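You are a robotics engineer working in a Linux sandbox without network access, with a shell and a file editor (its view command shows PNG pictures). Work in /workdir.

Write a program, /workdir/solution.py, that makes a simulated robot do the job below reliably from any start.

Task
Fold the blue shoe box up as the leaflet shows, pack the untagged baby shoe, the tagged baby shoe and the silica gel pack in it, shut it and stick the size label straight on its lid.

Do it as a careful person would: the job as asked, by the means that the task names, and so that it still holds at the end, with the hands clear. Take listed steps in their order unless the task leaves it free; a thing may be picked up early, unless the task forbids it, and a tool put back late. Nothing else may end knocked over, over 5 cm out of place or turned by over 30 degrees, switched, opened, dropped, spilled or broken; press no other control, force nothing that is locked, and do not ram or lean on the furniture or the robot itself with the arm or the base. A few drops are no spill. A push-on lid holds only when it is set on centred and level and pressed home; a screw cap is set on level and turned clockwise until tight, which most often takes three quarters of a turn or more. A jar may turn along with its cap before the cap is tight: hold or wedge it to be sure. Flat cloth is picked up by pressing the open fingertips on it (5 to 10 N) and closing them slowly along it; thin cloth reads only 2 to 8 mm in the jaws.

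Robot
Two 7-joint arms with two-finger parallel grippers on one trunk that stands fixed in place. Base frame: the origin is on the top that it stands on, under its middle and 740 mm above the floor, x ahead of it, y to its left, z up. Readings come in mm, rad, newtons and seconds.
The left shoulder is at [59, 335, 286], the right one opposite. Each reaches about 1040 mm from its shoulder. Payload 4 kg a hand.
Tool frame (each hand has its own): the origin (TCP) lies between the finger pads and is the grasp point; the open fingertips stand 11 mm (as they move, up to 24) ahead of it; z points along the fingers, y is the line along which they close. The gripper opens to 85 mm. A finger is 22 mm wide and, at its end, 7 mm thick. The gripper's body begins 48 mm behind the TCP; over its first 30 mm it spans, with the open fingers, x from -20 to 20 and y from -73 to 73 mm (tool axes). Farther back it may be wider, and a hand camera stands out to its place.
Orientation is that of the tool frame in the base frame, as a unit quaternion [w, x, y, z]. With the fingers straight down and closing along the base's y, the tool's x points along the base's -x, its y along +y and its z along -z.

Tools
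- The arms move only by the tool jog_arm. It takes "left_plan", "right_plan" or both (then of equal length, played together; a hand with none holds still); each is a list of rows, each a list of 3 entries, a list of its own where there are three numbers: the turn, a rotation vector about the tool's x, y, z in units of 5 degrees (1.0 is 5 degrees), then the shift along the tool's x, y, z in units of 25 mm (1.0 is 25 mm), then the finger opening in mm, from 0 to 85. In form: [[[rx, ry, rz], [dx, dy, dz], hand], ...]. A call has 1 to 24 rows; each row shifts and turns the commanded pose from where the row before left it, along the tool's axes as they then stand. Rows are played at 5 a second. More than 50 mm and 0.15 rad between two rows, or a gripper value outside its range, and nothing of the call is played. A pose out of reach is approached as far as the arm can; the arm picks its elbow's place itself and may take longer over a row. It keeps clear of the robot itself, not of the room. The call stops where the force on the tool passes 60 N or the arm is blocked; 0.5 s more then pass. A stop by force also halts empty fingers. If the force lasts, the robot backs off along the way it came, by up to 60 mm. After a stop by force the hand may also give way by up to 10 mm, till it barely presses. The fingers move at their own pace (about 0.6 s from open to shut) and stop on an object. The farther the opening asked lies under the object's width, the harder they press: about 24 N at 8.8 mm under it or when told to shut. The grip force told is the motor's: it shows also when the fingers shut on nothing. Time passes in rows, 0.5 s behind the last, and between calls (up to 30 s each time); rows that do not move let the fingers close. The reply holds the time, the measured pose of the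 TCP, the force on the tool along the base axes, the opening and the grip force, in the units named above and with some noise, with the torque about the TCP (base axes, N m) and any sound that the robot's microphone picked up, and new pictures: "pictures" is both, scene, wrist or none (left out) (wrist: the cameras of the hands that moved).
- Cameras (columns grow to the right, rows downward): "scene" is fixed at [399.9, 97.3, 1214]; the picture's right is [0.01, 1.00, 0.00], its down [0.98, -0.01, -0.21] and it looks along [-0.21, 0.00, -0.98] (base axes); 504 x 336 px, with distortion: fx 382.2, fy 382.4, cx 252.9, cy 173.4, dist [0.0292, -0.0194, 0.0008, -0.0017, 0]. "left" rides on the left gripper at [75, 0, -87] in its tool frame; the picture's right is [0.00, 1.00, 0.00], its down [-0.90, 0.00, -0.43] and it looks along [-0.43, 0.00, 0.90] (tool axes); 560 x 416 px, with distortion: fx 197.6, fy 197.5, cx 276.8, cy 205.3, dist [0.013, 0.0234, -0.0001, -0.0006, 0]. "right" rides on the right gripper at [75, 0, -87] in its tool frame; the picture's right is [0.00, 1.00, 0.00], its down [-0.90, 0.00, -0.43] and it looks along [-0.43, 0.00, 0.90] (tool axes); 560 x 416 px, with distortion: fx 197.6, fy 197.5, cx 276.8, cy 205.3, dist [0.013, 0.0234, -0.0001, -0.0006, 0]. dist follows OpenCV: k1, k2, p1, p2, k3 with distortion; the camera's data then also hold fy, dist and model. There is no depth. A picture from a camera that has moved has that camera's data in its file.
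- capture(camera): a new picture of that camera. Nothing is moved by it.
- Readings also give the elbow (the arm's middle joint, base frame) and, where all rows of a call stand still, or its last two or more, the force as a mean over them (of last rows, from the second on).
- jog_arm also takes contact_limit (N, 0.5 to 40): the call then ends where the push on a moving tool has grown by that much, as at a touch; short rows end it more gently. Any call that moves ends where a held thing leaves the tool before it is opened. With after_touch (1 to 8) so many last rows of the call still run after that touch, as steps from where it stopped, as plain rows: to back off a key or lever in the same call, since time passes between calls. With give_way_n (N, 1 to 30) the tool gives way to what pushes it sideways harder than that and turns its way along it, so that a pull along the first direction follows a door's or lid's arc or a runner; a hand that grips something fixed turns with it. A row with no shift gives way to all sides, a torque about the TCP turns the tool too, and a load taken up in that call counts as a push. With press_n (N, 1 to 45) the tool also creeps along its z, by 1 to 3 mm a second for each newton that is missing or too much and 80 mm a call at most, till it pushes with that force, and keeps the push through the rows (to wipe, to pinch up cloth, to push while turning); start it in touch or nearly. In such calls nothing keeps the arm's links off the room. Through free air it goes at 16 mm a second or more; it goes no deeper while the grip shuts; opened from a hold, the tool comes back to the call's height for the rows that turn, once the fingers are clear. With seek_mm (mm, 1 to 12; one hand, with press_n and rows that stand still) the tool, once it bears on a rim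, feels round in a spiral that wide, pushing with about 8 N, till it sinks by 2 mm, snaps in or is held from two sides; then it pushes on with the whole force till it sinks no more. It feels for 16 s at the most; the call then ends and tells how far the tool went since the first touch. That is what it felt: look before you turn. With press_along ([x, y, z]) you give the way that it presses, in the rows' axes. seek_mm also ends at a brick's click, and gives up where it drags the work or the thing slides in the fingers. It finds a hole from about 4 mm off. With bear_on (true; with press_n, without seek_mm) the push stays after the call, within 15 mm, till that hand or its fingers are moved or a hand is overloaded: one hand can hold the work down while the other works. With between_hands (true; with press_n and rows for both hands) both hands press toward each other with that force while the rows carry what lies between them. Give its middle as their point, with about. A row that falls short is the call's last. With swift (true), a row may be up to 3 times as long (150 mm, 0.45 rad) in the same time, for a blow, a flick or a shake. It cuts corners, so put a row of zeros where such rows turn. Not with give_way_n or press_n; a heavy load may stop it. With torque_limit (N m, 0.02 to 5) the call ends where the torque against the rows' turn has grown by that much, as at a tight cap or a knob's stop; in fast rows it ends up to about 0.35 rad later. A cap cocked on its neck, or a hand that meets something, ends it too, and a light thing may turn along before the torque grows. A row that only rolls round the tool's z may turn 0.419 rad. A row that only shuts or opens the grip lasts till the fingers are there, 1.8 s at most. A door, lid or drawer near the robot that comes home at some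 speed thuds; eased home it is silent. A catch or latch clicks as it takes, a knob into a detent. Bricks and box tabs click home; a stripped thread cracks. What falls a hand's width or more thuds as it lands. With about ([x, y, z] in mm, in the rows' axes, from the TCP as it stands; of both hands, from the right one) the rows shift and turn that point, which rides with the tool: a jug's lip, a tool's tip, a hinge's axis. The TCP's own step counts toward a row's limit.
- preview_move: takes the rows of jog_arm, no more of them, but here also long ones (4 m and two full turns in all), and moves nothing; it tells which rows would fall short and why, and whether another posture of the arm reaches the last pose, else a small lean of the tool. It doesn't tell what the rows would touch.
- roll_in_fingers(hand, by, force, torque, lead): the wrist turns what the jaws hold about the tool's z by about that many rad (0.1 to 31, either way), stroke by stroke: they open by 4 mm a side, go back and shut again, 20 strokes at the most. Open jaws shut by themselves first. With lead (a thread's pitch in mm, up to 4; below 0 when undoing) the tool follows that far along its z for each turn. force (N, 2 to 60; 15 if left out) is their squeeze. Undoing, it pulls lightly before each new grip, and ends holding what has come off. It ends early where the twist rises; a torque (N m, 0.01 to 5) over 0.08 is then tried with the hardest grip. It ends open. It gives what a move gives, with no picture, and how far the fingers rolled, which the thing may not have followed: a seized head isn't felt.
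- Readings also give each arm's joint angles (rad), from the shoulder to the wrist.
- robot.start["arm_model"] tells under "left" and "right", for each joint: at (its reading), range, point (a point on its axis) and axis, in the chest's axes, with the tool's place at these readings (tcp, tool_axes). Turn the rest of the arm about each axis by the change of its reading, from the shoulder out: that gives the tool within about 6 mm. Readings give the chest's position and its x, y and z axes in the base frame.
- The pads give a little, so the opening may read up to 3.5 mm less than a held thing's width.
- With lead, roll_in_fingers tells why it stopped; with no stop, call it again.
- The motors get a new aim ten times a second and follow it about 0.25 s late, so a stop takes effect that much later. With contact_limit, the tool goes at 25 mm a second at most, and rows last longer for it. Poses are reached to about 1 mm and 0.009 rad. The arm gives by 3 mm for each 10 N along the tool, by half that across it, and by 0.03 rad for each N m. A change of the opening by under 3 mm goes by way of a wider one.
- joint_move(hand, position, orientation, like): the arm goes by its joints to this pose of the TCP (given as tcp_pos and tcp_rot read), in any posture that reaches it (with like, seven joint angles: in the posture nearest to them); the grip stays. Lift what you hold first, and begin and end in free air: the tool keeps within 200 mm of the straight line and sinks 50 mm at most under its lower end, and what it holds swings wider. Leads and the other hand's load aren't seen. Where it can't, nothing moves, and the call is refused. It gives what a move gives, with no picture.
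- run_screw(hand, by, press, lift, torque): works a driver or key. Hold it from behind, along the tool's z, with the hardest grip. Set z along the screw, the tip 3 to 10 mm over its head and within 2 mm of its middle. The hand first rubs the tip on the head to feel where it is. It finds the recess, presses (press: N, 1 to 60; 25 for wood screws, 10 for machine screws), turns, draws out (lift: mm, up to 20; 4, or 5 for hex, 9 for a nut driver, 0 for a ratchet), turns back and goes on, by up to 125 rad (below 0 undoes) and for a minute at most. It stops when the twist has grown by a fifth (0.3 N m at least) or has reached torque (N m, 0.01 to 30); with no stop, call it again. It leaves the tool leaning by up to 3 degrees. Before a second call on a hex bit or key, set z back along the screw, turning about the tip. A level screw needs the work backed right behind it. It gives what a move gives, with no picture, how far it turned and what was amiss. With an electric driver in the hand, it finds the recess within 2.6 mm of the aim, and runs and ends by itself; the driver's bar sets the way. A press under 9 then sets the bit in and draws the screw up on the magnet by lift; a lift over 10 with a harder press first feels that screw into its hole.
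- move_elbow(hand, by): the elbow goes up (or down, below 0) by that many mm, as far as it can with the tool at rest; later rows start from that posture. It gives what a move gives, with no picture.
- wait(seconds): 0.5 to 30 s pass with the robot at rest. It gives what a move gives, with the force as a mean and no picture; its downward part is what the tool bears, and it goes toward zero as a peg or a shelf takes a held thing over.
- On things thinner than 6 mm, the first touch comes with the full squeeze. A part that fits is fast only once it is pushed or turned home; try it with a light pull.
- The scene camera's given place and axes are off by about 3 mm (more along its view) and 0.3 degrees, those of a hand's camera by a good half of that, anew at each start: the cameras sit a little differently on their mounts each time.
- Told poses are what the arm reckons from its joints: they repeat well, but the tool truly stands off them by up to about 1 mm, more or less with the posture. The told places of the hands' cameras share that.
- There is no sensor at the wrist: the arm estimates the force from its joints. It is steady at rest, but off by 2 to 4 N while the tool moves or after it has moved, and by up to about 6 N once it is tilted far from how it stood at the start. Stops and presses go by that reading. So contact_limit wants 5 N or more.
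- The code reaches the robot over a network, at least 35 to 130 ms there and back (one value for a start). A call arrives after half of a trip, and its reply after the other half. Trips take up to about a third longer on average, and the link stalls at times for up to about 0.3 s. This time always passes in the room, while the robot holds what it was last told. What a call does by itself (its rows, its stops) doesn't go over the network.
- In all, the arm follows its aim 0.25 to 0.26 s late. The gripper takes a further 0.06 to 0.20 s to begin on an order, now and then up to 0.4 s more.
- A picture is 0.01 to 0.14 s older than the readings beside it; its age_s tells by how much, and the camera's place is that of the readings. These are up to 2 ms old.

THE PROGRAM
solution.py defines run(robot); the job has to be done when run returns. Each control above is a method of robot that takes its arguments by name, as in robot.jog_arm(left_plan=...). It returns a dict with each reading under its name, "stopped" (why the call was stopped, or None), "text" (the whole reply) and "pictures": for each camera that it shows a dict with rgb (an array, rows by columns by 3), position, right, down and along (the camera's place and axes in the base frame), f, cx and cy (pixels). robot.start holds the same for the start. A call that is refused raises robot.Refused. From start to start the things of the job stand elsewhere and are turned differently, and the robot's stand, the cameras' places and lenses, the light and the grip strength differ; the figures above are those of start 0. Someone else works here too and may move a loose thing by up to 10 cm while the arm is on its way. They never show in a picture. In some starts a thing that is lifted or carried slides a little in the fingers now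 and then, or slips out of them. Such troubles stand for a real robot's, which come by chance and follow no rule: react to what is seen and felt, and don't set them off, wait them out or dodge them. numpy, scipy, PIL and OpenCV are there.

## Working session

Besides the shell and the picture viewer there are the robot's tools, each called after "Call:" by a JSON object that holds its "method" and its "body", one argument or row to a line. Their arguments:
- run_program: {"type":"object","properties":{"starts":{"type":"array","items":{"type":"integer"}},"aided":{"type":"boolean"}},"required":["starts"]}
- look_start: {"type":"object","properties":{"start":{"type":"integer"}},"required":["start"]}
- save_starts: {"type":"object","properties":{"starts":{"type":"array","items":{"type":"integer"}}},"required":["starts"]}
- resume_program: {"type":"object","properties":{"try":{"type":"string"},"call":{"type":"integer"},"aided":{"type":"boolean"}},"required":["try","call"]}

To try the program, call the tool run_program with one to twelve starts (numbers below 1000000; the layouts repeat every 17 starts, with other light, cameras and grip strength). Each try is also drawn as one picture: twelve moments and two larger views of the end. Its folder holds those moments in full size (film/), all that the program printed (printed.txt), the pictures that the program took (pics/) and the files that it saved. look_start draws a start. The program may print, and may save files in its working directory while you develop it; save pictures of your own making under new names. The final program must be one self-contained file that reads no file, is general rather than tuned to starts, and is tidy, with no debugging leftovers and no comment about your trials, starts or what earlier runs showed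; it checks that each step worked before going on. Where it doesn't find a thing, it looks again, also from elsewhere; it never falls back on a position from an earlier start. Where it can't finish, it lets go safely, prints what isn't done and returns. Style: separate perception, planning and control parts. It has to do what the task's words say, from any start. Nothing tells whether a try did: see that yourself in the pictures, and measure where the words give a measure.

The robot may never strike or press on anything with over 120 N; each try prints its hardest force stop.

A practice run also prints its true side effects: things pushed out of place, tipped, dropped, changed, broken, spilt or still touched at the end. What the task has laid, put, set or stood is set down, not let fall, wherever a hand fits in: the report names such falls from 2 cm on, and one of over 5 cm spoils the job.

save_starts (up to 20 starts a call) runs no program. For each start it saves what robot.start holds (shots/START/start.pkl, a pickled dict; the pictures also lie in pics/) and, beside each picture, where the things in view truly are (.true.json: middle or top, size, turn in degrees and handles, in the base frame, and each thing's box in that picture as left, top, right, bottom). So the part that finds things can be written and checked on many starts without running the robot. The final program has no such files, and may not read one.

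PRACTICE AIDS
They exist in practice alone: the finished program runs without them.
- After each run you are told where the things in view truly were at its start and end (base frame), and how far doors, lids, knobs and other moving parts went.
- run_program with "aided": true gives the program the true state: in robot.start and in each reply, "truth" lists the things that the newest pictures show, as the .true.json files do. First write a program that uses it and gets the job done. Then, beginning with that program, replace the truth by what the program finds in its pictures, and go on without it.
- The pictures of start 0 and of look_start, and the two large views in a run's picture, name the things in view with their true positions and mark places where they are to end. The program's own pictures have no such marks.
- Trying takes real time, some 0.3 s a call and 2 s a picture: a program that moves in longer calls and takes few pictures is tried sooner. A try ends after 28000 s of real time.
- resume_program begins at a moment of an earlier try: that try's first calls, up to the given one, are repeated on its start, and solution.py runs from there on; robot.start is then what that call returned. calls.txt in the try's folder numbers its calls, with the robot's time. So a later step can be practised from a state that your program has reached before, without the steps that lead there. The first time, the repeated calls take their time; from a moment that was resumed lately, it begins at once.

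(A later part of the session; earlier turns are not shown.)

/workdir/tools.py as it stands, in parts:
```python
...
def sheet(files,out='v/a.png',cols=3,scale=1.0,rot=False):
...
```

```bash
cd /workdir; ls; ls src; cat src/ylib.py; cat src/y4.py; cat src/m.py; cat show.sh
```

```text
lay.py
pics
runs
shots
show.sh
solution.py
src
start0
tools.py
top.py
v
m.py
x0.py
x1.py
x2.py
x3.py
x4.py
x5.py
xlib.py
y1.py
y1b.py
y2.py
y3.py
y4.py
ylib.py
import numpy as np, time, json, math
from scipy.spatial.transform import Rotation as Rot
np.set_printoptions(precision=1,suppress=True,linewidth=200)
def qR(q): return Rot.from_quat([q[1],q[2],q[3],q[0]]).as_matrix()
rx=lambda a:Rot.from_euler('x',a,degrees=True).as_matrix()
ry=lambda a:Rot.from_euler('y',a,degrees=True).as_matrix()
rz=lambda a:Rot.from_euler('z',a,degrees=True).as_matrix()
D=np.diag([-1.,1,-1])
V=lambda *a:np.array(a,float)
sin=lambda a:math.sin(math.radians(a)); cos=lambda a:math.cos(math.radians(a))
SH={'left':V(59,335,286),'right':V(59,-335,286)}
def down(az): return rz(az+180)@D
def lean(az,a): return Rot.from_rotvec(math.radians(a)*V(-sin(az),cos(az),0)).as_matrix()
def ahead(w): return 11.2+0.963*(math.sqrt(56.7**2-(w/2-5.5)**2)-43)
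def wrap(a): return (a+180)%360-180
def split(R):
    z=-R[:,2]; ax=np.cross([0,0,1],z); n=np.linalg.norm(ax)
    t=ax/n*math.atan2(n,z[2]) if n>1e-9 else V(0,0,0)
    x=Rot.from_rotvec(-t).apply(R[:,0]); return t,math.degrees(math.atan2(x[1],x[0]))
def rho(h,p,R):
    w=p-309.5*R[:,2]-SH[h]; a=math.degrees(math.atan2(w[1],w[0])); return wrap(split(R)[1]-a),a
def interp(h,p,R,p1,R1,step,n=1,ang=0.14):
    t0,_=split(R); t1,_=split(R1); r0,a0=rho(h,p,R); r1,a1=rho(h,p1,R1)
    y0=a0+r0; y1=a0+wrap(a1-a0)+r1
    if abs(wrap(y1-y0))<30: y1=y0+wrap(y1-y0)
    tot=np.linalg.norm(t1-t0+V(0,0,math.radians(y1-y0)))
    n=max(n,int(np.ceil(max(np.linalg.norm(p1-p)/step,tot*1.03/ang))))
    return [(p+(p1-p)*k,Rot.from_rotvec(t0+(t1-t0)*k).as_matrix()@down(y0+(y1-y0)*k)) for k in np.arange(1,n+1)/n]
class X:
    def __init__(s,robot):
        s.r=robot; s.st=robot.start; s.cmd={h:s.meas(h) for h in('left','right')}
        s.w={h:min(85,s.st[h+'_width']) if s.st[h+'_width']>2 and s.st[h+'_gripper_force']<5 else 0 for h in s.cmd}
        s.T={}; s.note(s.st); s.log=open('log.txt','w'); s.n=0; s.o=V(0,0,0); s.B=np.eye(3)
    def p(s,*a): print(*a,file=s.log,flush=True)
    def note(s,r):
        if r.get('truth'):
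            for t in r['truth']: s.T[t['name'].replace('blue shoe box ','')]=dict(t)
            s.seen=[t['name'].replace('blue shoe box ','') for t in r['truth']]
    def meas(s,h): return np.array(s.st[h+'_tcp_pos'],float),qR(s.st[h+'_tcp_rot'])
    def F(s,h): return np.array(s.st[h+'_ft_force'])
    def frame(s,o=None,yaw=None):
        if o is None: t=s.T['blue shoe box']; o=t['centre']; yaw=t['yaw']
        s.o=V(o[0],o[1],0); s.B=rz(yaw); s.yaw=yaw
    def wp(s,p,R,w=None,side=0,tip=True,step=45,n=1):
        "box-frame waypoint; side: which pad face (tool y sign) is the point; tip: at the fingertip's level"
        return dict(p=V(*p),R=R,w=w,side=side,tip=tip,step=step,n=n)
    def rows(s,h,pts):
        out=[];p,R=s.cmd[h]
        for k in pts:
            w0=s.w[h]
            if k['w'] is not None: s.w[h]=k['w']
            w=s.w[h]; R1=s.B@k['R']; p1=s.o+s.B@k['p']-R1@V(0,k['side']*w/2,ahead(w) if k['tip'] else 0)
            ps=interp(h,p,R,p1,R1,k['step'],k['n'])
            for i,(q,Q) in enumerate(ps):
                out.append([list(map(float,Rot.from_matrix(R.T@Q).as_rotvec()/math.radians(5))),list(map(float,R.T@(q-p)/25)),float(w0+(w-w0)*(i+1)/len(ps) if k.get('ramp') else w)]); p,R=q,Q
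        s.cmd[h]=(p,R); return out
    def go(s,plans,pic=None,quiet=False,**kw):
        plans={h:s.rows(h,v) for h,v in plans.items()}
        n=max(len(v) for v in plans.values())
        for h in plans: plans[h]=plans[h]+[[[0,0,0],[0,0,0],float(s.w[h])]]*(n-len(plans[h]))
        for i in range(0,n,24):
            k={h+'_plan':v[i:i+24] for h,v in plans.items()}
            if pic and i+24>=n: k['pictures']=pic
            s.st=s.r.jog_arm(**k,**kw); s.n+=1; s.note(s.st)
            extra=[l for l in s.st['text'].split('\n') if not l.startswith(('left_','right_','chest','time_s','left joints','right joints'))]
            if extra: s.p('   !',s.n,extra)
            if s.st['stopped'] or 'out of reach' in s.st['text']:
                for h in plans: s.cmd[h]=s.meas(h)
                if not kw: s.cap('scene'); raise RuntimeError('stop')
                break
        if not quiet: s.p(s.n,'t%.0f'%s.st['time_s'],*['%s err %s F %s w %.1f'%(h[0],s.B.T@(s.meas(h)[0]-s.cmd[h][0]),s.B.T@s.F(h),s.st[h+'_width']) for h in plans])
        if pic: s.angles()
        return s.st
    def wait(s,t): s.st=s.r.wait(seconds=t); s.n+=1
    def cap(s,c):
        r=s.r.capture(camera=c); s.n+=1; s.note(r); s.angles(); return r
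    def angles(s):
        b=s.T.get('blue shoe box',{})
        ab=lambda k:''.join(w[0] for w in k.split())
        s.p('   ANG',s.n,' '.join('%s=%.0f'%(ab(k),s.T[k]['now']) for k in s.seen if 'now' in s.T[k] and 'shoe' not in k),'box' if 'blue shoe box' in s.seen else 'old',b.get('centre'),b.get('yaw'),b.get('tilt',''))
class Edge:
    "a flat panel: hinge point H, outward azimuth az, length L"
    def __init__(s,x,H,az,L,cam):
        s.x=x; s.H=V(*H,0); s.az=az; s.d=V(cos(az),sin(az),0); s.L=L; s.R0=down(cam); s.side=1 if s.R0[:,1]@s.d>0 else -1
    def P(s,d,z,l,w=55,**kw): return s.x.wp(s.H+s.d*d+V(0,0,z),lean(s.az,l)@s.R0,w,s.side,**kw)
    def C(s,d,z,w,l=0,**kw): return s.x.wp(s.H+s.d*d+V(0,0,z),lean(s.az,l)@s.R0,w,0,tip=False,**kw)
    def above(s): return [s.P(s.L+9,120,6),s.P(s.L+9,15,6)]
    def stage1(s,h,top=50,pre=(7.5,9.5)):
        x=s.x; L=s.L
        x.go({h:[s.P(L+9,0.3,6,step=6),s.P(L-pre[0],0.3,6,step=5)]},quiet=1)
        ts=[t for t in (1.5,3.5,6,10,15,21,28,35,42,50,58,66,74) if t<=top]
        arc=[s.P((L-np.interp(t,[0,12,40,70],[pre[0],pre[1],pre[1],5]))*cos(t),(L-np.interp(t,[0,12,40,70],[pre[0],pre[1],pre[1],5]))*sin(t),6) for t in ts]
        x.go({h:arc[:6]})
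        x.go({h:arc[6:]+[s.P((L+16)*cos(top-5),(L+16)*sin(top-5),10),s.P(L+9,45,20)]},pic='scene')
    def ramp(s):
        f=s.L/74.5
        return [s.P(s.L+1,6,20,step=20),s.P(s.L-11,7,20),s.P(43.5*f,25*f,20,step=12),s.P(23.5*f,38*f,15,step=15),s.P(9.5,42*f,5)]
def need(x,name,lo,hi=999):
    if name in x.seen and not lo<=x.T[name]['now']<=hi: raise RuntimeError(name)
SIDE={1:'right',-1:'left'}
def front(x,A,Bh,s):
    wp=x.wp; RA=lean(90+90*s,15)@down(180); e=Edge(x,(50*s,-66.5),-90,74.5,90-90*s)
    x.go({A:[wp((-15*s,15,150),RA,0),wp((-15*s,15,15),RA)],Bh:e.above()},quiet=1)
    x.go({A:[wp((-15*s,15,-7),RA,step=6)]},quiet=1)
    e.stage1(Bh)
    x.go({Bh:e.ramp()+[e.C(0,60,30,n=2),e.C(0,60,0,n=3)]},quiet=1)
    x.go({A:[wp((-15*s,15,40),RA),wp((-150*s,105,120),RA)]},quiet=1)
def drag(x,Bh,s,o,yaw):
    x.frame(o,yaw); x.go({Bh:[x.wp((50*s,-66.5,60),down(90-90*s),tip=False,step=25)]},pic='scene')
def back(x,A,Bh,s):
    wp=x.wp; k=-s; RB=down(90-90*s); e=Edge(x,(105*k,107),90-90*k,63,90); RP=lean(-90,15)@RB
    x.go({Bh:[wp((50*s,-66.5,60),RB,25,tip=False,n=2),wp((50*s,-66.5,90),RB,25),wp((50*s,30,90),RP,0),wp((50*s,30,12),RP),wp((50*s,30,-7),RP,step=6)],A:e.above()},quiet=1)
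    e.stage1(A)
    def at(t,l=None,dz=0,**kw):
        R=lean(-90,t-42 if l is None else l)@e.R0; c=V(105*k,66.5+45*cos(t)-42*sin(t),1.5+45*sin(t)+42*cos(t)+dz)-5.5*R[:,2]
        return wp(c,R,tip=False,**kw)
    x.go({A:e.ramp()+[e.C(0,49,20,n=2),at(0),at(0,w=0,n=3)]},pic='scene')
    x.go({A:[at(t) for t in (3,7,12,18,25,33,41,48)]},pic='scene'); need(x,'back wall',35)
    x.go({A:[at(t) for t in (56,64,72,80,87,92)]},pic='scene'); need(x,'back wall',80)
    x.go({A:[at(92,50,-8,step=4)]},pic='scene')
    x.go({A:[at(92,38,-17,n=4)]},pic='scene')
    x.go({A:[at(92,25,-28,n=4)]},pic='both'); need(x,'back wall',80)
    x.go({Bh:[wp((60*s,10,100),RP),wp((50*s,-100,100),RB)]},pic='scene')
def overfold(x,Bh,s):
    e=Edge(x,(50*s,-66.5),-90,74.5,90-90*s)
    over=lambda t,**k:e.P(60*cos(t)+1.5*sin(t),1.5+60*sin(t)-1.5*cos(t),0,**k)
    x.go({Bh:[e.P(70,90,10),e.P(70,40,10),e.P(25,40,10,step=15),e.P(-10,58,0,step=15)]+[over(t) for t in (110,120,130,136,142,148,154)]},pic='scene')
    x.wait(12)
    x.go({Bh:[over(t) for t in (140,125,110)]+[e.P(15,58,0,n=2),e.P(15,100,0)]},pic='scene')
def ears(x,A,k):
    wp=x.wp; R0=down(-90); out=90-90*k
    R=lean(out,12)@R0
    c=lambda f,r=42,o=15:(k*(105+r*cos(f)+o*sin(f)),-67.5+r*sin(f)-o*cos(f))
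    Rf=lambda f:lean(90,8*min(1,max(0,(f-60)/90)))@lean(out,25)@R0
    x.go({A:[wp((*c(0,42,28),120),Rf(0),0),wp((*c(0,42,28),14),Rf(0))]+[wp((*c(f),14),Rf(f)) for f in range(0,166,15)]+[wp((*c(170),14),Rf(170),n=5)]},pic='scene')
    x.go({A:[wp((*c(135),50),Rf(170)),wp((*c(120),95),Rf(170)),wp((k*200,0,110),R)]},pic='scene'); need(x,SIDE[k]+' front ear',65)
    c=lambda f,r=42,o=15:(k*(105+r*cos(f)+o*sin(f)),66.5-r*sin(f)+o*cos(f))
    Rf=lambda f:lean(-90,15*min(1,max(0,(f-30)/90)))@lean(out,35-15*min(1,max(0,(f-90)/60)))@R0
    x.go({A:[wp((k*200,40,60),Rf(0)),wp((k*200,92,30),Rf(0)),wp((k*150,90,25),Rf(0))]+[wp((*c(f),25),Rf(f)) for f in range(0,91,15)]},pic='scene')
    x.go({A:[wp((*c(f),25),Rf(f)) for f in range(105,166,15)]+[wp((*c(170),25),Rf(170),n=5)]},pic='both')
    x.go({A:[wp((*c(135),50),Rf(170)),wp((*c(120),95),Rf(170)),wp((k*220,0,130),R0)]},pic='both'); need(x,SIDE[k]+' back ear',65)
def raise_side(x,A,k):
    e=Edge(x,(186.5*k,20),90-90*k,79,-90); P=e.P
    x.go({A:e.above()})
    e.stage1(A,top=66,pre=(7.5,8))
    e=Edge(x,(186.5*k,0),90-90*k,79,-90); P=e.P
    x.go({A:[P(80,6,20,step=20),P(67,7,20),P(45,30,20,step=12),P(22,52,15,step=15),P(3,62,5)]},pic='scene')
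    Q=lambda t,**kw:e.C(-78.5+75*cos(t)+7*cos(45+t/2),75*sin(t)+62,10,**kw)
    x.go({A:[Q(20,n=3)]+[Q(t) for t in range(30,91,10)]},pic='scene')
    x.wait(3)
    x.go({A:[e.C(-66,140,50,n=2),e.C(-46,190,50),e.C(74,170,50,25)]},pic='scene')
def roll(x,A,k):
    e=Edge(x,(0,0),90-90*k,0,-90); P=lambda a,z,l,w=50,**kw:e.P(a,z,l,w,**kw)
    x.go({A:[P(250,85,30),P(160,85,30,step=20)]},pic='scene')
    x.go({A:[P(130,75,30,step=10),P(112,58,28,step=10)]},pic='scene')
    x.go({A:[P(110,45,12,step=10),P(110,38,0,step=10)]},pic='scene')
    x.go({A:[P(110,38,0,w) for w in (43,36,29,22,15)]},pic='scene')
    x.go({A:[e.C(104.5,62,0,n=4)]},pic='both')
    x.go({A:[e.C(104.5,62,30,n=2),e.C(104.5,130,30)]},pic='both')
def run(robot):
    x=X(robot); x.frame()
    try:
        front(x,'right','left',1)
        drag(x,'left',1,(425,60),90)
        x.frame()
        back(x,'right','left',1)
        x.frame()
        overfold(x,'left',1)
        ears(x,'left',1)
        raise_side(x,'left',1)
        roll(x,'left',1)
    except RuntimeError as e: x.p('ABORT',e)
for d in $(ls -d runs/* | tail -${1:-1}); do echo $d; sed -E 's/ [a-z]+=-?[01]\b//g; s/ +/ /g; s/\.0\b//g' $d/log.txt; done; date
```

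```bash
cd /workdir; ls runs; cat runs/020_start16/calls.txt; cat runs/020_start16/log.txt | cut -c1-260; cat lay.py; cat tools.py; cat top.py
```

```text
002_start14
003_start14
004_start14
005_start12
006_start12
007_start12
008_start12
009_start12
009_start7
010_start10
010_start4
011_start16
012_start16
013_start16
014_start16
015_start16
016_start16
017_start16
018_start16
019_start16
020_start16
1 5.5 s jog_arm
2 8.8 s jog_arm
3 10.2 s jog_arm
4 12.1 s jog_arm
5 13.9 s jog_arm
6 15.8 s jog_arm
7 20.2 s jog_arm
8 22.3 s jog_arm
9 24.0 s jog_arm
10 29.4 s jog_arm
11 32.7 s jog_arm
12 34.7 s jog_arm
13 36.5 s jog_arm
14 38.4 s jog_arm
15 44.0 s jog_arm
16 46.8 s jog_arm
17 49.4 s jog_arm
5 t14 l err [ 1.4 -6.9  1. ] F [  2.1 -11.4  -2.3] w 56.8
6 t16 l err [ 0.5  1.  -0.5] F [-0.3  1.3  0.4] w 55.2
   ANG 6 fw=16 bw=0 rfe=0 low=0 lbe=0 lfe=0 lwt=-0 row=0 rbe=0 l=-0 box [275.0, 91.0, 2.0] 89.0 0
9 t24 l err [ 1.5 -0.1  0.8] F [-1.4  2.3  4.3] w 2.8
   ANG 9 fw=89 rfe=0 row=0 llw=0 rwt=0 lfe=0 bw=-0 tf=0 l=0 rbe=0 box [423.0, 63.0, 2.0] 90.0 0
13 t36 r err [-6.7  1.7 -1.9] F [-10.6   3.1   1.7] w 56.4
14 t38 r err [ 1.  -0.3 -0.1] F [0.3 0.  0.9] w 54.8
   ANG 14 lbe=17 fw=49 row=0 low=0 lwt=-0 rfe=-0 liw=0 bw=0 rwt=0 rbe=0 box [391.0, 66.0, 2.0] 91.0 0
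15 t44 r err [ 1.1  0.2 -0.3] F [1.5 2.2 0.5] w 3.2
   ANG 15 lbe=90 fw=49 row=0 low=0 bw=0 rfe=-0 lwt=-0 llw=0 rwt=0 rbe=0 box [391.0, 65.0, 2.0] 91.0 0
16 t47 r err [-3.3  1.1 -5.4] F [ -3.4   4.4 -11.4] w 3.2
   ANG 16 lbe=87 low=0 fw=41 row=3 lwt=-0 bw=44 rfe=1 llw=0 rbe=0 liw=0 box [396.0, 62.0, 10.0] 93.0 4
17 t49 r err [-6.2  2.8 -4.8] F [-13.1   9.5 -10.6] w 3.2
   ANG 17 lbe=85 low=-2 lwt=-0 bw=79 row=2 fw=40 rbe=-1 lfe=0 rfe=1 liw=0 box [408.0, 62.0, 12.0] 97.0 9
ABORT back wall
import json,pickle,numpy as np
for s in range(17):
    T={}
    for c in ['scene','left','right']:
        for t in json.load(open(f'shots/{s}/pics/000_{c}.true.json'))['things']: T[t['name']]=t
    d=pickle.load(open(f'shots/{s}/start.pkl','rb'))
    print('==',s,'L',d['left_tcp_pos'],d['left_tcp_rot'],'R',d['right_tcp_pos'],d['right_tcp_rot'],'chest',d['chest position'], 'bases',d['arm_model']['left']['point'][0],d['arm_model']['right']['point'][0])
    for n,t in T.items():
        if 'moves' not in t: print('   ',n,t.get('centre',t.get('top')),t['size'],t['yaw'])
import json,cv2,numpy as np,glob,pickle
def load(png):
    c=json.load(open(png[:-4]+'.json'))
    for k in ['position','right','down','along','dist']: c[k]=np.array(c[k],float)
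    c['rgb']=cv2.imread(png)[:,:,::-1].copy(); return c
def project(c,P):
    d=np.asarray(P,float)-c['position']
    z=d@c['along']; x=d@c['right']/z; y=d@c['down']/z
    k1,k2,p1,p2,k3=c['dist']; r2=x*x+y*y; f=1+k1*r2+k2*r2*r2+k3*r2**3
    xd=x*f+2*p1*x*y+p2*(r2+2*x*x); yd=y*f+p1*(r2+2*y*y)+2*p2*x*y
    u=c['f']*xd+c['cx']; v=c['fy']*yd+c['cy']
    bad=(z<=1)|(r2>5)
    return np.stack([np.where(bad,-1e4,u),np.where(bad,-1e4,v)],-1)
def rectify(c,o,ex,ey,xr,yr,s=2):
    xs=np.arange(xr[0],xr[1],1/s); ys=np.arange(yr[1],yr[0],-1/s)
    X,Y=np.meshgrid(xs,ys)
    P=np.array(o,float)+X[...,None]*np.array(ex)+Y[...,None]*np.array(ey)
    uv=project(c,P).astype(np.float32)
    return cv2.remap(c['rgb'],uv[...,0],uv[...,1],cv2.INTER_CUBIC)
def grid(im,xr,yr,s,step=20):
    im=im.copy(); ov=im.copy()
    for x in range(int(np.ceil(xr[0]/step))*step,int(xr[1]),step):
        px=int((x-xr[0])*s); cv2.line(ov,(px,0),(px,im.shape[0]),(255,0,0),1); cv2.putText(im,str(x),(px-10,10),0,0.35,(255,255,0),1)
    for y in range(int(np.ceil(yr[0]/step))*step,int(yr[1]),step):
        py=int((yr[1]-y)*s); cv2.line(ov,(0,py),(im.shape[1],py),(255,0,0),1); cv2.putText(im,str(y),(0,py+4),0,0.35,(255,255,0),1)
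    return cv2.addWeighted(im,0.75,ov,0.25,0)
def save(n,im): cv2.imwrite('v/'+n+'.png',im[:,:,::-1])
def sheet(files,out='v/a.png',cols=3,scale=1.0,rot=False):
    ims=[]
    for f in files:
        im=cv2.imread(f)
        if rot and 'scene' not in f: im=cv2.rotate(im,cv2.ROTATE_180)
        im=cv2.resize(im,(int(560*scale),int(416*scale)),interpolation=cv2.INTER_AREA if scale<1 else cv2.INTER_CUBIC)
        cv2.putText(im,f.split('/')[-1][:-4],(5,15),0,0.5,(0,0,255),2); ims.append(im)
    while len(ims)%cols: ims.append(ims[0]*0)
    cv2.imwrite(out,np.vstack([np.hstack(ims[i:i+cols]) for i in range(0,len(ims),cols)]))
import json,sys,numpy as np,cv2
from tools import *
def things(s):
    T={}
    for c in ['scene','left','right']:
        for t in json.load(open(f'shots/{s}/pics/000_{c}.true.json'))['things']: T[t['name']]=t
    return T
BL=np.array([(105,-141),(168,-139),(168,-69),(108,-67),(264,-61),(264,61),(108,67),(168,69),(168,139),(100,142),(164,200),(164,243),(97,271),(93,341)],float)
BL=np.vstack([BL,BL[::-1]*[-1,1]])
def top(s,sc=0.28):
    xr=(-850,850); yr=(-850,350)   # horizontal: y, vertical: -x
    im=None
    for cn in ['left','right','scene']:
        c=load(f'shots/{s}/pics/000_{cn}.png')
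        r=rectify(c,(0,0,0),(0,1,0),(-1,0,0),xr,yr,sc)
        if cn!='scene': continue
        im=r
    im=im.copy()
    P=lambda p:(int((p[1]-xr[0])*sc),int((yr[1]+p[0])*sc))
    for n,t in things(s).items():
        if 'moves' in t or 'inside' in n: continue
        c=np.array(t.get('centre',t.get('top'))[:2]); a=np.radians(t['yaw']); R=np.array([[np.cos(a),-np.sin(a)],[np.sin(a),np.cos(a)]])
        q=BL if n=='blue shoe box' else np.array([(1,1),(1,-1),(-1,-1),(-1,1)])*np.array(t['size'][:2])/2
        cv2.polylines(im,[np.array([P(c+R@k) for k in q])],True,(255,0,0),1)
    for p in [(60,330),(60,-330),(0,0)]: cv2.circle(im,P(p),int(48*sc),(0,255,0),1)
    cv2.putText(im,str(s),(5,20),0,0.7,(255,255,0),2)
    return im
if __name__=='__main__':
    for k,ss in enumerate([range(0,9),range(9,18)]):
        ims=[top(s%17) for s in ss]
        save('top%d'%k,np.vstack([np.hstack(ims[i:i+3]) for i in range(0,9,3)]))
```

View /workdir/v/top0.png

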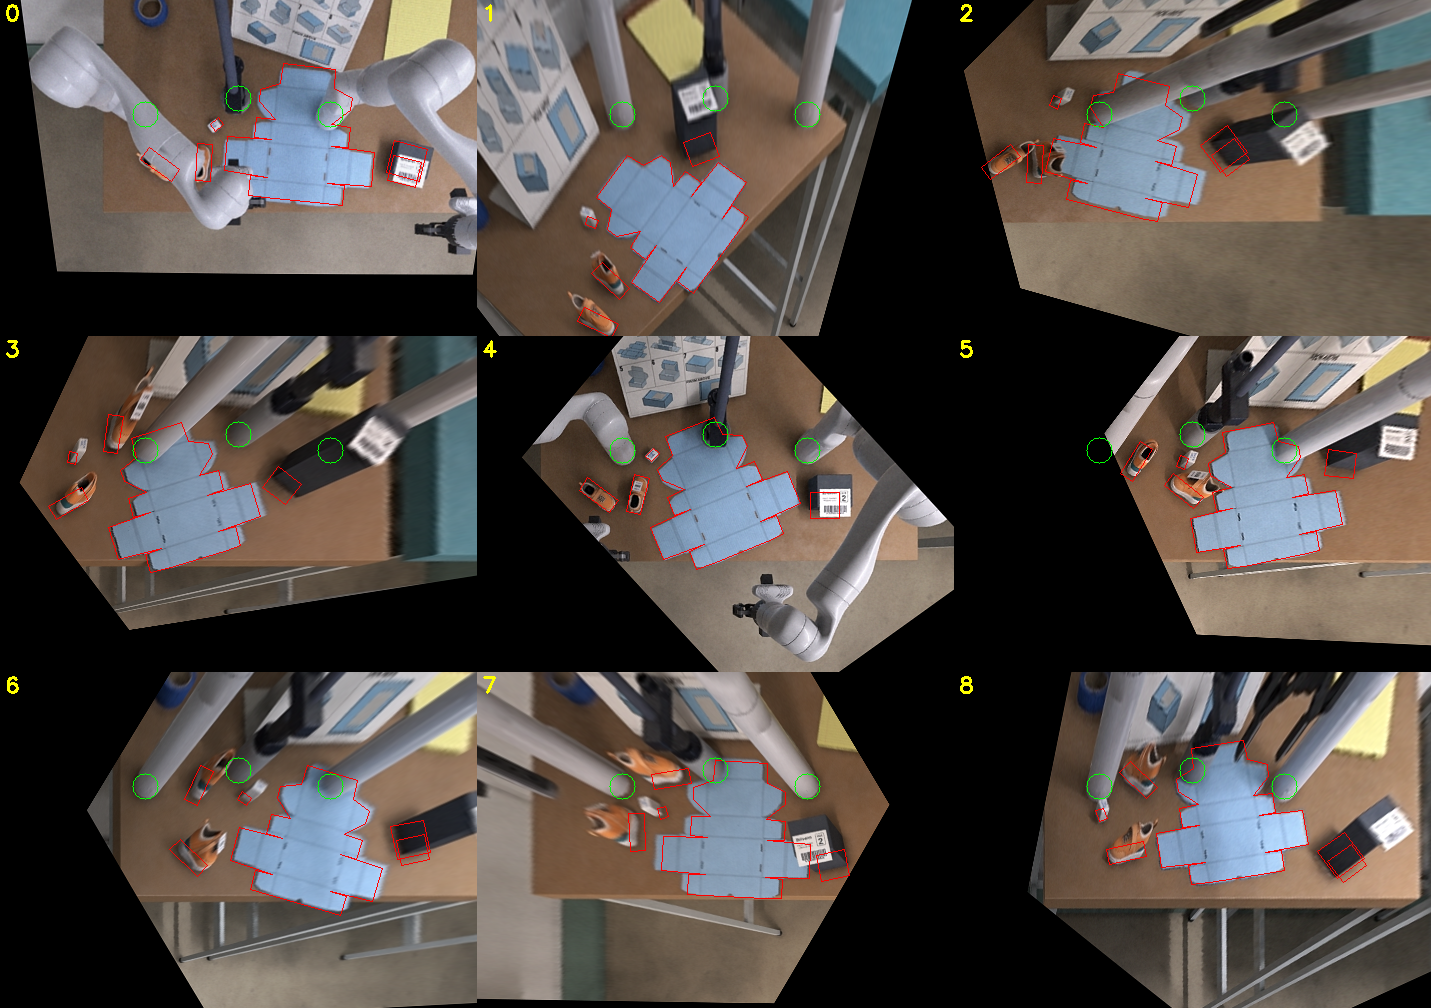

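View /workdir/v/top1.png

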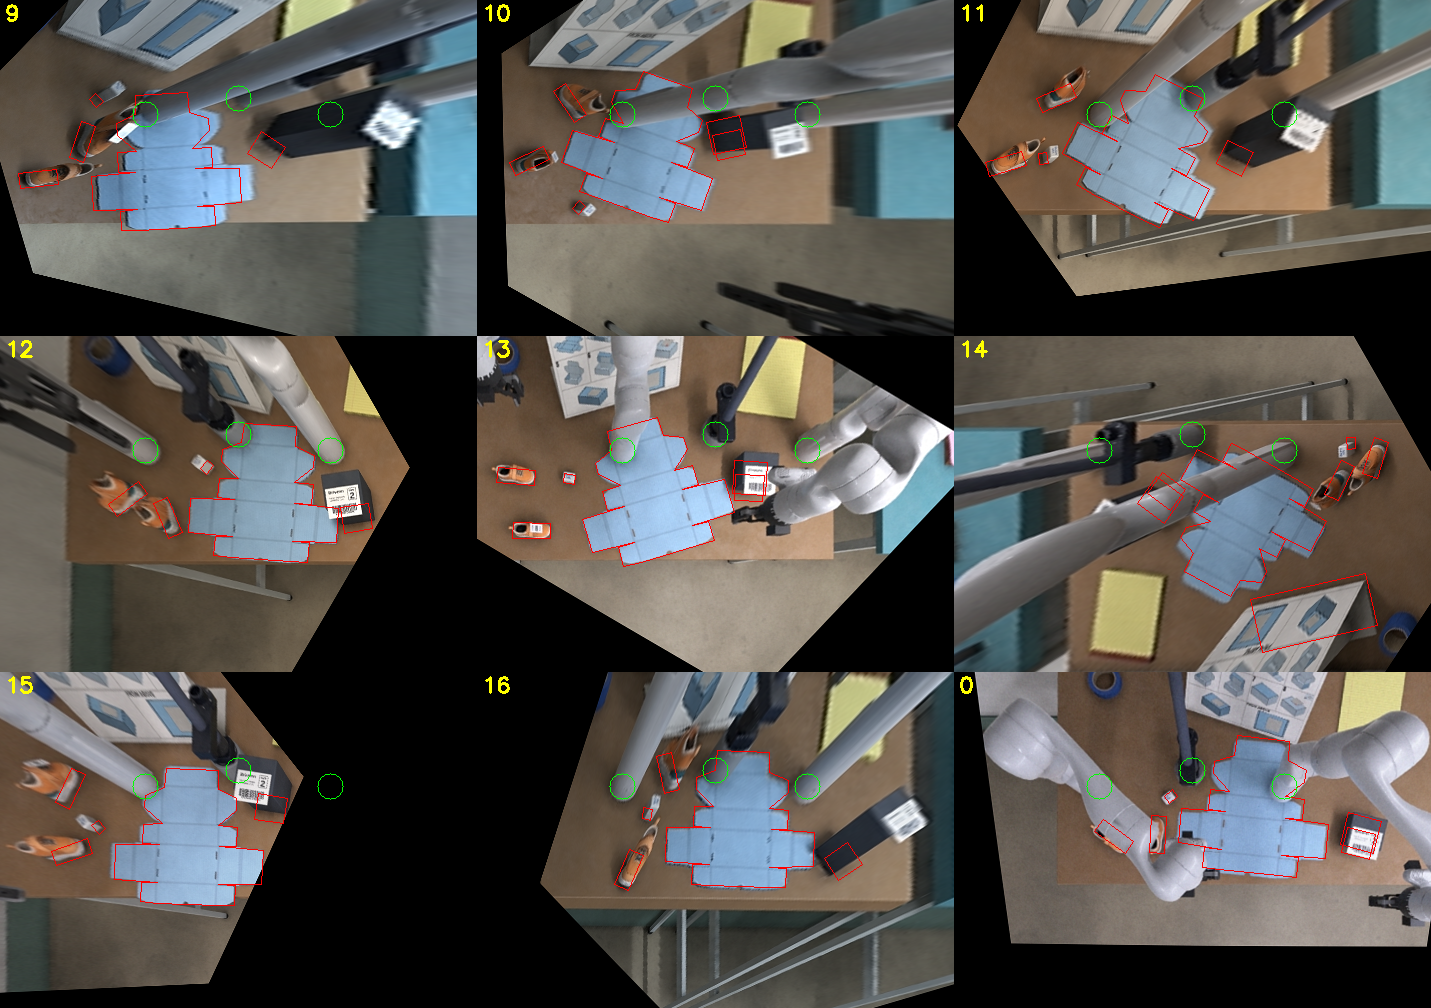

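```bash
cd /workdir; ls runs/020_start16 runs/020_start16/film runs/020_start16/pics; python lay.py | cut -c1-200 | awk '/^==/{print $1,$2; next} {print}' | grep -v -i -E "inside|tape|pad" | head -130
```

```text
runs/020_start16:
calls.txt
film
film.png
log.txt
pics
printed.txt
solution.py

runs/020_start16/film:
00_0s.png
01_5s.png
02_12s.png
03_16s.png
04_22s.png
05_24s.png
06_35s.png
07_38s.png
08_44s.png
09_47s.png
10_49s.png
11_49s.png

runs/020_start16/pics:
000_left.json
000_left.png
000_right.json
000_right.png
000_scene.json
000_scene.png
008_scene.json
008_scene.png
012_scene.json
012_scene.png
019_scene.json
019_scene.png
020_scene.json
020_scene.png
021_scene.json
021_scene.png
022_scene.json
022_scene.png
== 0
    blue shoe box [227.0, 219.0, 2.0] [216.0, 133.0, 3.0] 84.0
    untagged baby shoe [237.0, -278.0, 31.0] [54.0, 135.0, 62.0] -35.0
    tagged baby shoe [230.0, -121.0, 31.0] [54.0, 135.0, 62.0] 86.0
    silica gel pack [94.0, -75.0, 13.0] [40.0, 30.0, 25.0] 128.0
    size label [261.0, 594.0, 75.0] [102.0, 92.0, 0.0] 76.0
    label feeder [225.0, 603.0, 38.0] [120.0, 118.0, 75.0] 76.0
== 1
    blue shoe box [480.0, -92.0, 2.0] [216.0, 133.0, 3.0] 144.0
    untagged baby shoe [803.0, -417.0, 31.0] [54.0, 135.0, 62.0] -26.0
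    tagged baby shoe [653.0, -372.0, 31.0] [54.0, 135.0, 62.0] 136.0
    silica gel pack [444.0, -440.0, 13.0] [40.0, 30.0, 25.0] -110.0
    size label [184.0, -48.0, 75.0] [102.0, 92.0, 0.0] 110.0
== 2
    blue shoe box [267.0, -253.0, 2.0] [216.0, 133.0, 3.0] 76.0
    untagged baby shoe [228.0, -683.0, 31.0] [54.0, 135.0, 62.0] -142.0
    tagged baby shoe [235.0, -560.0, 31.0] [54.0, 135.0, 62.0] 87.0
    silica gel pack [16.0, -487.0, 13.0] [40.0, 30.0, 25.0] -23.0
    size label [212.0, 137.0, 75.0] [102.0, 92.0, 0.0] 127.0
    label feeder [182.0, 115.0, 38.0] [120.0, 118.0, 75.0] 127.0
== 3
    blue shoe box [314.0, -191.0, 2.0] [216.0, 133.0, 3.0] 107.0
    untagged baby shoe [249.0, -605.0, 31.0] [54.0, 135.0, 62.0] 30.0
    tagged baby shoe [0.0, -446.0, 31.0] [54.0, 135.0, 62.0] -98.0
    silica gel pack [86.0, -591.0, 13.0] [40.0, 30.0, 25.0] -9.0
    size label [185.0, 157.0, 75.0] [102.0, 92.0, 0.0] 53.0
== 4
    blue shoe box [291.0, 38.0, 2.0] [216.0, 133.0, 3.0] 112.0
    untagged baby shoe [218.0, -415.0, 31.0] [54.0, 135.0, 62.0] -36.0
    tagged baby shoe [217.0, -276.0, 31.0] [54.0, 135.0, 62.0] 77.0
    silica gel pack [75.0, -224.0, 13.0] [40.0, 30.0, 25.0] 137.0
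    size label [256.0, 393.0, 75.0] [102.0, 92.0, 0.0] 90.0
== 5
    blue shoe box [313.0, 265.0, 2.0] [216.0, 133.0, 3.0] 101.0
    untagged baby shoe [97.0, -198.0, 31.0] [54.0, 135.0, 62.0] 58.0
    tagged baby shoe [204.0, -29.0, 31.0] [54.0, 135.0, 62.0] 141.0
    silica gel pack [101.0, -33.0, 13.0] [40.0, 30.0, 25.0] -21.0
    size label [108.0, 531.0, 75.0] [102.0, 92.0, 0.0] 83.0
== 6
    blue shoe box [338.0, 244.0, 2.0] [216.0, 133.0, 3.0] 74.0
    untagged baby shoe [55.0, -139.0, 31.0] [54.0, 135.0, 62.0] 65.0
    tagged baby shoe [313.0, -176.0, 31.0] [54.0, 135.0, 62.0] -44.0
    silica gel pack [102.0, 23.0, 13.0] [40.0, 30.0, 25.0] 57.0
    size label [286.0, 624.0, 75.0] [102.0, 92.0, 0.0] 101.0
    label feeder [249.0, 616.0, 38.0] [120.0, 118.0, 75.0] 101.0
== 7
    blue shoe box [313.0, 76.0, 2.0] [216.0, 133.0, 3.0] 87.0
    untagged baby shoe [32.0, -156.0, 31.0] [54.0, 135.0, 62.0] 10.0
    tagged baby shoe [222.0, -278.0, 31.0] [54.0, 135.0, 62.0] 92.0
    silica gel pack [152.0, -185.0, 13.0] [40.0, 30.0, 25.0] 16.0
    size label [341.0, 421.0, 75.0] [102.0, 92.0, 0.0] 102.0
== 8
    blue shoe box [247.0, 144.0, 2.0] [216.0, 133.0, 3.0] 99.0
    untagged baby shoe [296.0, -234.0, 31.0] [54.0, 135.0, 62.0] -168.0
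    tagged baby shoe [36.0, -191.0, 31.0] [54.0, 135.0, 62.0] 136.0
    silica gel pack [160.0, -324.0, 13.0] [40.0, 30.0, 25.0] -162.0
    size label [335.0, 554.0, 75.0] [102.0, 92.0, 0.0] 126.0
    label feeder [305.0, 532.0, 38.0] [120.0, 118.0, 75.0] 126.0
== 9
    blue shoe box [326.0, -256.0, 2.0] [216.0, 133.0, 3.0] 93.0
    untagged baby shoe [289.0, -712.0, 31.0] [54.0, 135.0, 62.0] -173.0
    tagged baby shoe [157.0, -555.0, 31.0] [54.0, 135.0, 62.0] -108.0
    silica gel pack [9.0, -506.0, 13.0] [40.0, 30.0, 25.0] 41.0
    size label [186.0, 102.0, 75.0] [102.0, 92.0, 0.0] 57.0
== 10
    blue shoe box [258.0, -279.0, 2.0] [216.0, 133.0, 3.0] 71.0
    untagged baby shoe [18.0, -518.0, 31.0] [54.0, 135.0, 62.0] 124.0
    tagged baby shoe [225.0, -663.0, 31.0] [54.0, 135.0, 62.0] 25.0
    silica gel pack [392.0, -486.0, 13.0] [40.0, 30.0, 25.0] 136.0
    size label [167.0, 49.0, 75.0] [102.0, 92.0, 0.0] 102.0
    label feeder [131.0, 41.0, 38.0] [120.0, 118.0, 75.0] 102.0
== 11
    blue shoe box [263.0, -201.0, 2.0] [216.0, 133.0, 3.0] 63.0
    untagged baby shoe [236.0, -665.0, 31.0] [54.0, 135.0, 62.0] -163.0
    tagged baby shoe [0.0, -484.0, 31.0] [54.0, 135.0, 62.0] 23.0
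    silica gel pack [215.0, -531.0, 13.0] [40.0, 30.0, 25.0] 6.0
    size label [215.0, 152.0, 75.0] [102.0, 92.0, 0.0] 64.0
== 12
    blue shoe box [308.0, 91.0, 2.0] [216.0, 133.0, 3.0] 86.0
    untagged baby shoe [233.0, -392.0, 31.0] [54.0, 135.0, 62.0] -143.0
    tagged baby shoe [299.0, -250.0, 31.0] [54.0, 135.0, 62.0] 113.0
    silica gel pack [119.0, -111.0, 13.0] [40.0, 30.0, 25.0] 140.0
    size label [301.0, 424.0, 75.0] [102.0, 92.0, 0.0] 99.0
== 13
    blue shoe box [293.0, -202.0, 2.0] [216.0, 133.0, 3.0] 106.0
    untagged baby shoe [151.0, -710.0, 31.0] [54.0, 135.0, 62.0] -5.0
    tagged baby shoe [346.0, -654.0, 31.0] [54.0, 135.0, 62.0] -1.0
    silica gel pack [161.0, -519.0, 13.0] [40.0, 30.0, 25.0] 80.0
    size label [193.0, 122.0, 75.0] [102.0, 92.0, 0.0] 87.0
    label feeder [156.0, 125.0, 38.0] [120.0, 118.0, 75.0] 87.0
== 14
    blue shoe box [238.0, 221.0, 2.0] [216.0, 133.0, 3.0] -119.0
    untagged baby shoe [86.0, 656.0, 31.0] [54.0, 135.0, 62.0] 72.0
    tagged baby shoe [166.0, 528.0, 31.0] [54.0, 135.0, 62.0] -116.0
    silica gel pack [33.0, 569.0, 13.0] [40.0, 30.0, 25.0] -177.0
    size label [206.0, -90.0, 75.0] [102.0, 92.0, 0.0] -126.0
    leaflet [638.0, 436.0, 133.0] [420.0, 193.0, 265.0] -77.0
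    label feeder [236.0, -112.0, 38.0] [120.0, 118.0, 75.0] -126.0
== 15
    blue shoe box [338.0, -176.0, 2.0] [216.0, 133.0, 3.0] 88.0
    untagged baby shoe [293.0, -594.0, 31.0] [54.0, 135.0, 62.0] 19.0
    tagged baby shoe [67.0, -599.0, 31.0] [54.0, 135.0, 62.0] 65.0
    silica gel pack [204.0, -498.0, 13.0] [40.0, 30.0, 25.0] -139.0
    size label [139.0, 118.0, 75.0] [102.0, 92.0, 0.0] 81.0
== 16
    blue shoe box [276.0, 90.0, 2.0] [216.0, 133.0, 3.0] 88.0
    untagged baby shoe [356.0, -306.0, 31.0] [54.0, 135.0, 62.0] -113.0
    tagged baby shoe [11.0, -168.0, 31.0] [54.0, 135.0, 62.0] 103.0
    silica gel pack [157.0, -242.0, 13.0] [40.0, 30.0, 25.0] 171.0
    size label [327.0, 458.0, 75.0] [102.0, 92.0, 0.0] 124.0
```

```bash
cd /workdir; python -c "
from tools import *
import glob
sheet(sorted(glob.glob('runs/020_start16/film/*.png'))[3:12])
"; cat runs/020_start16/printed.txt | head
```

```text
(no output)
```

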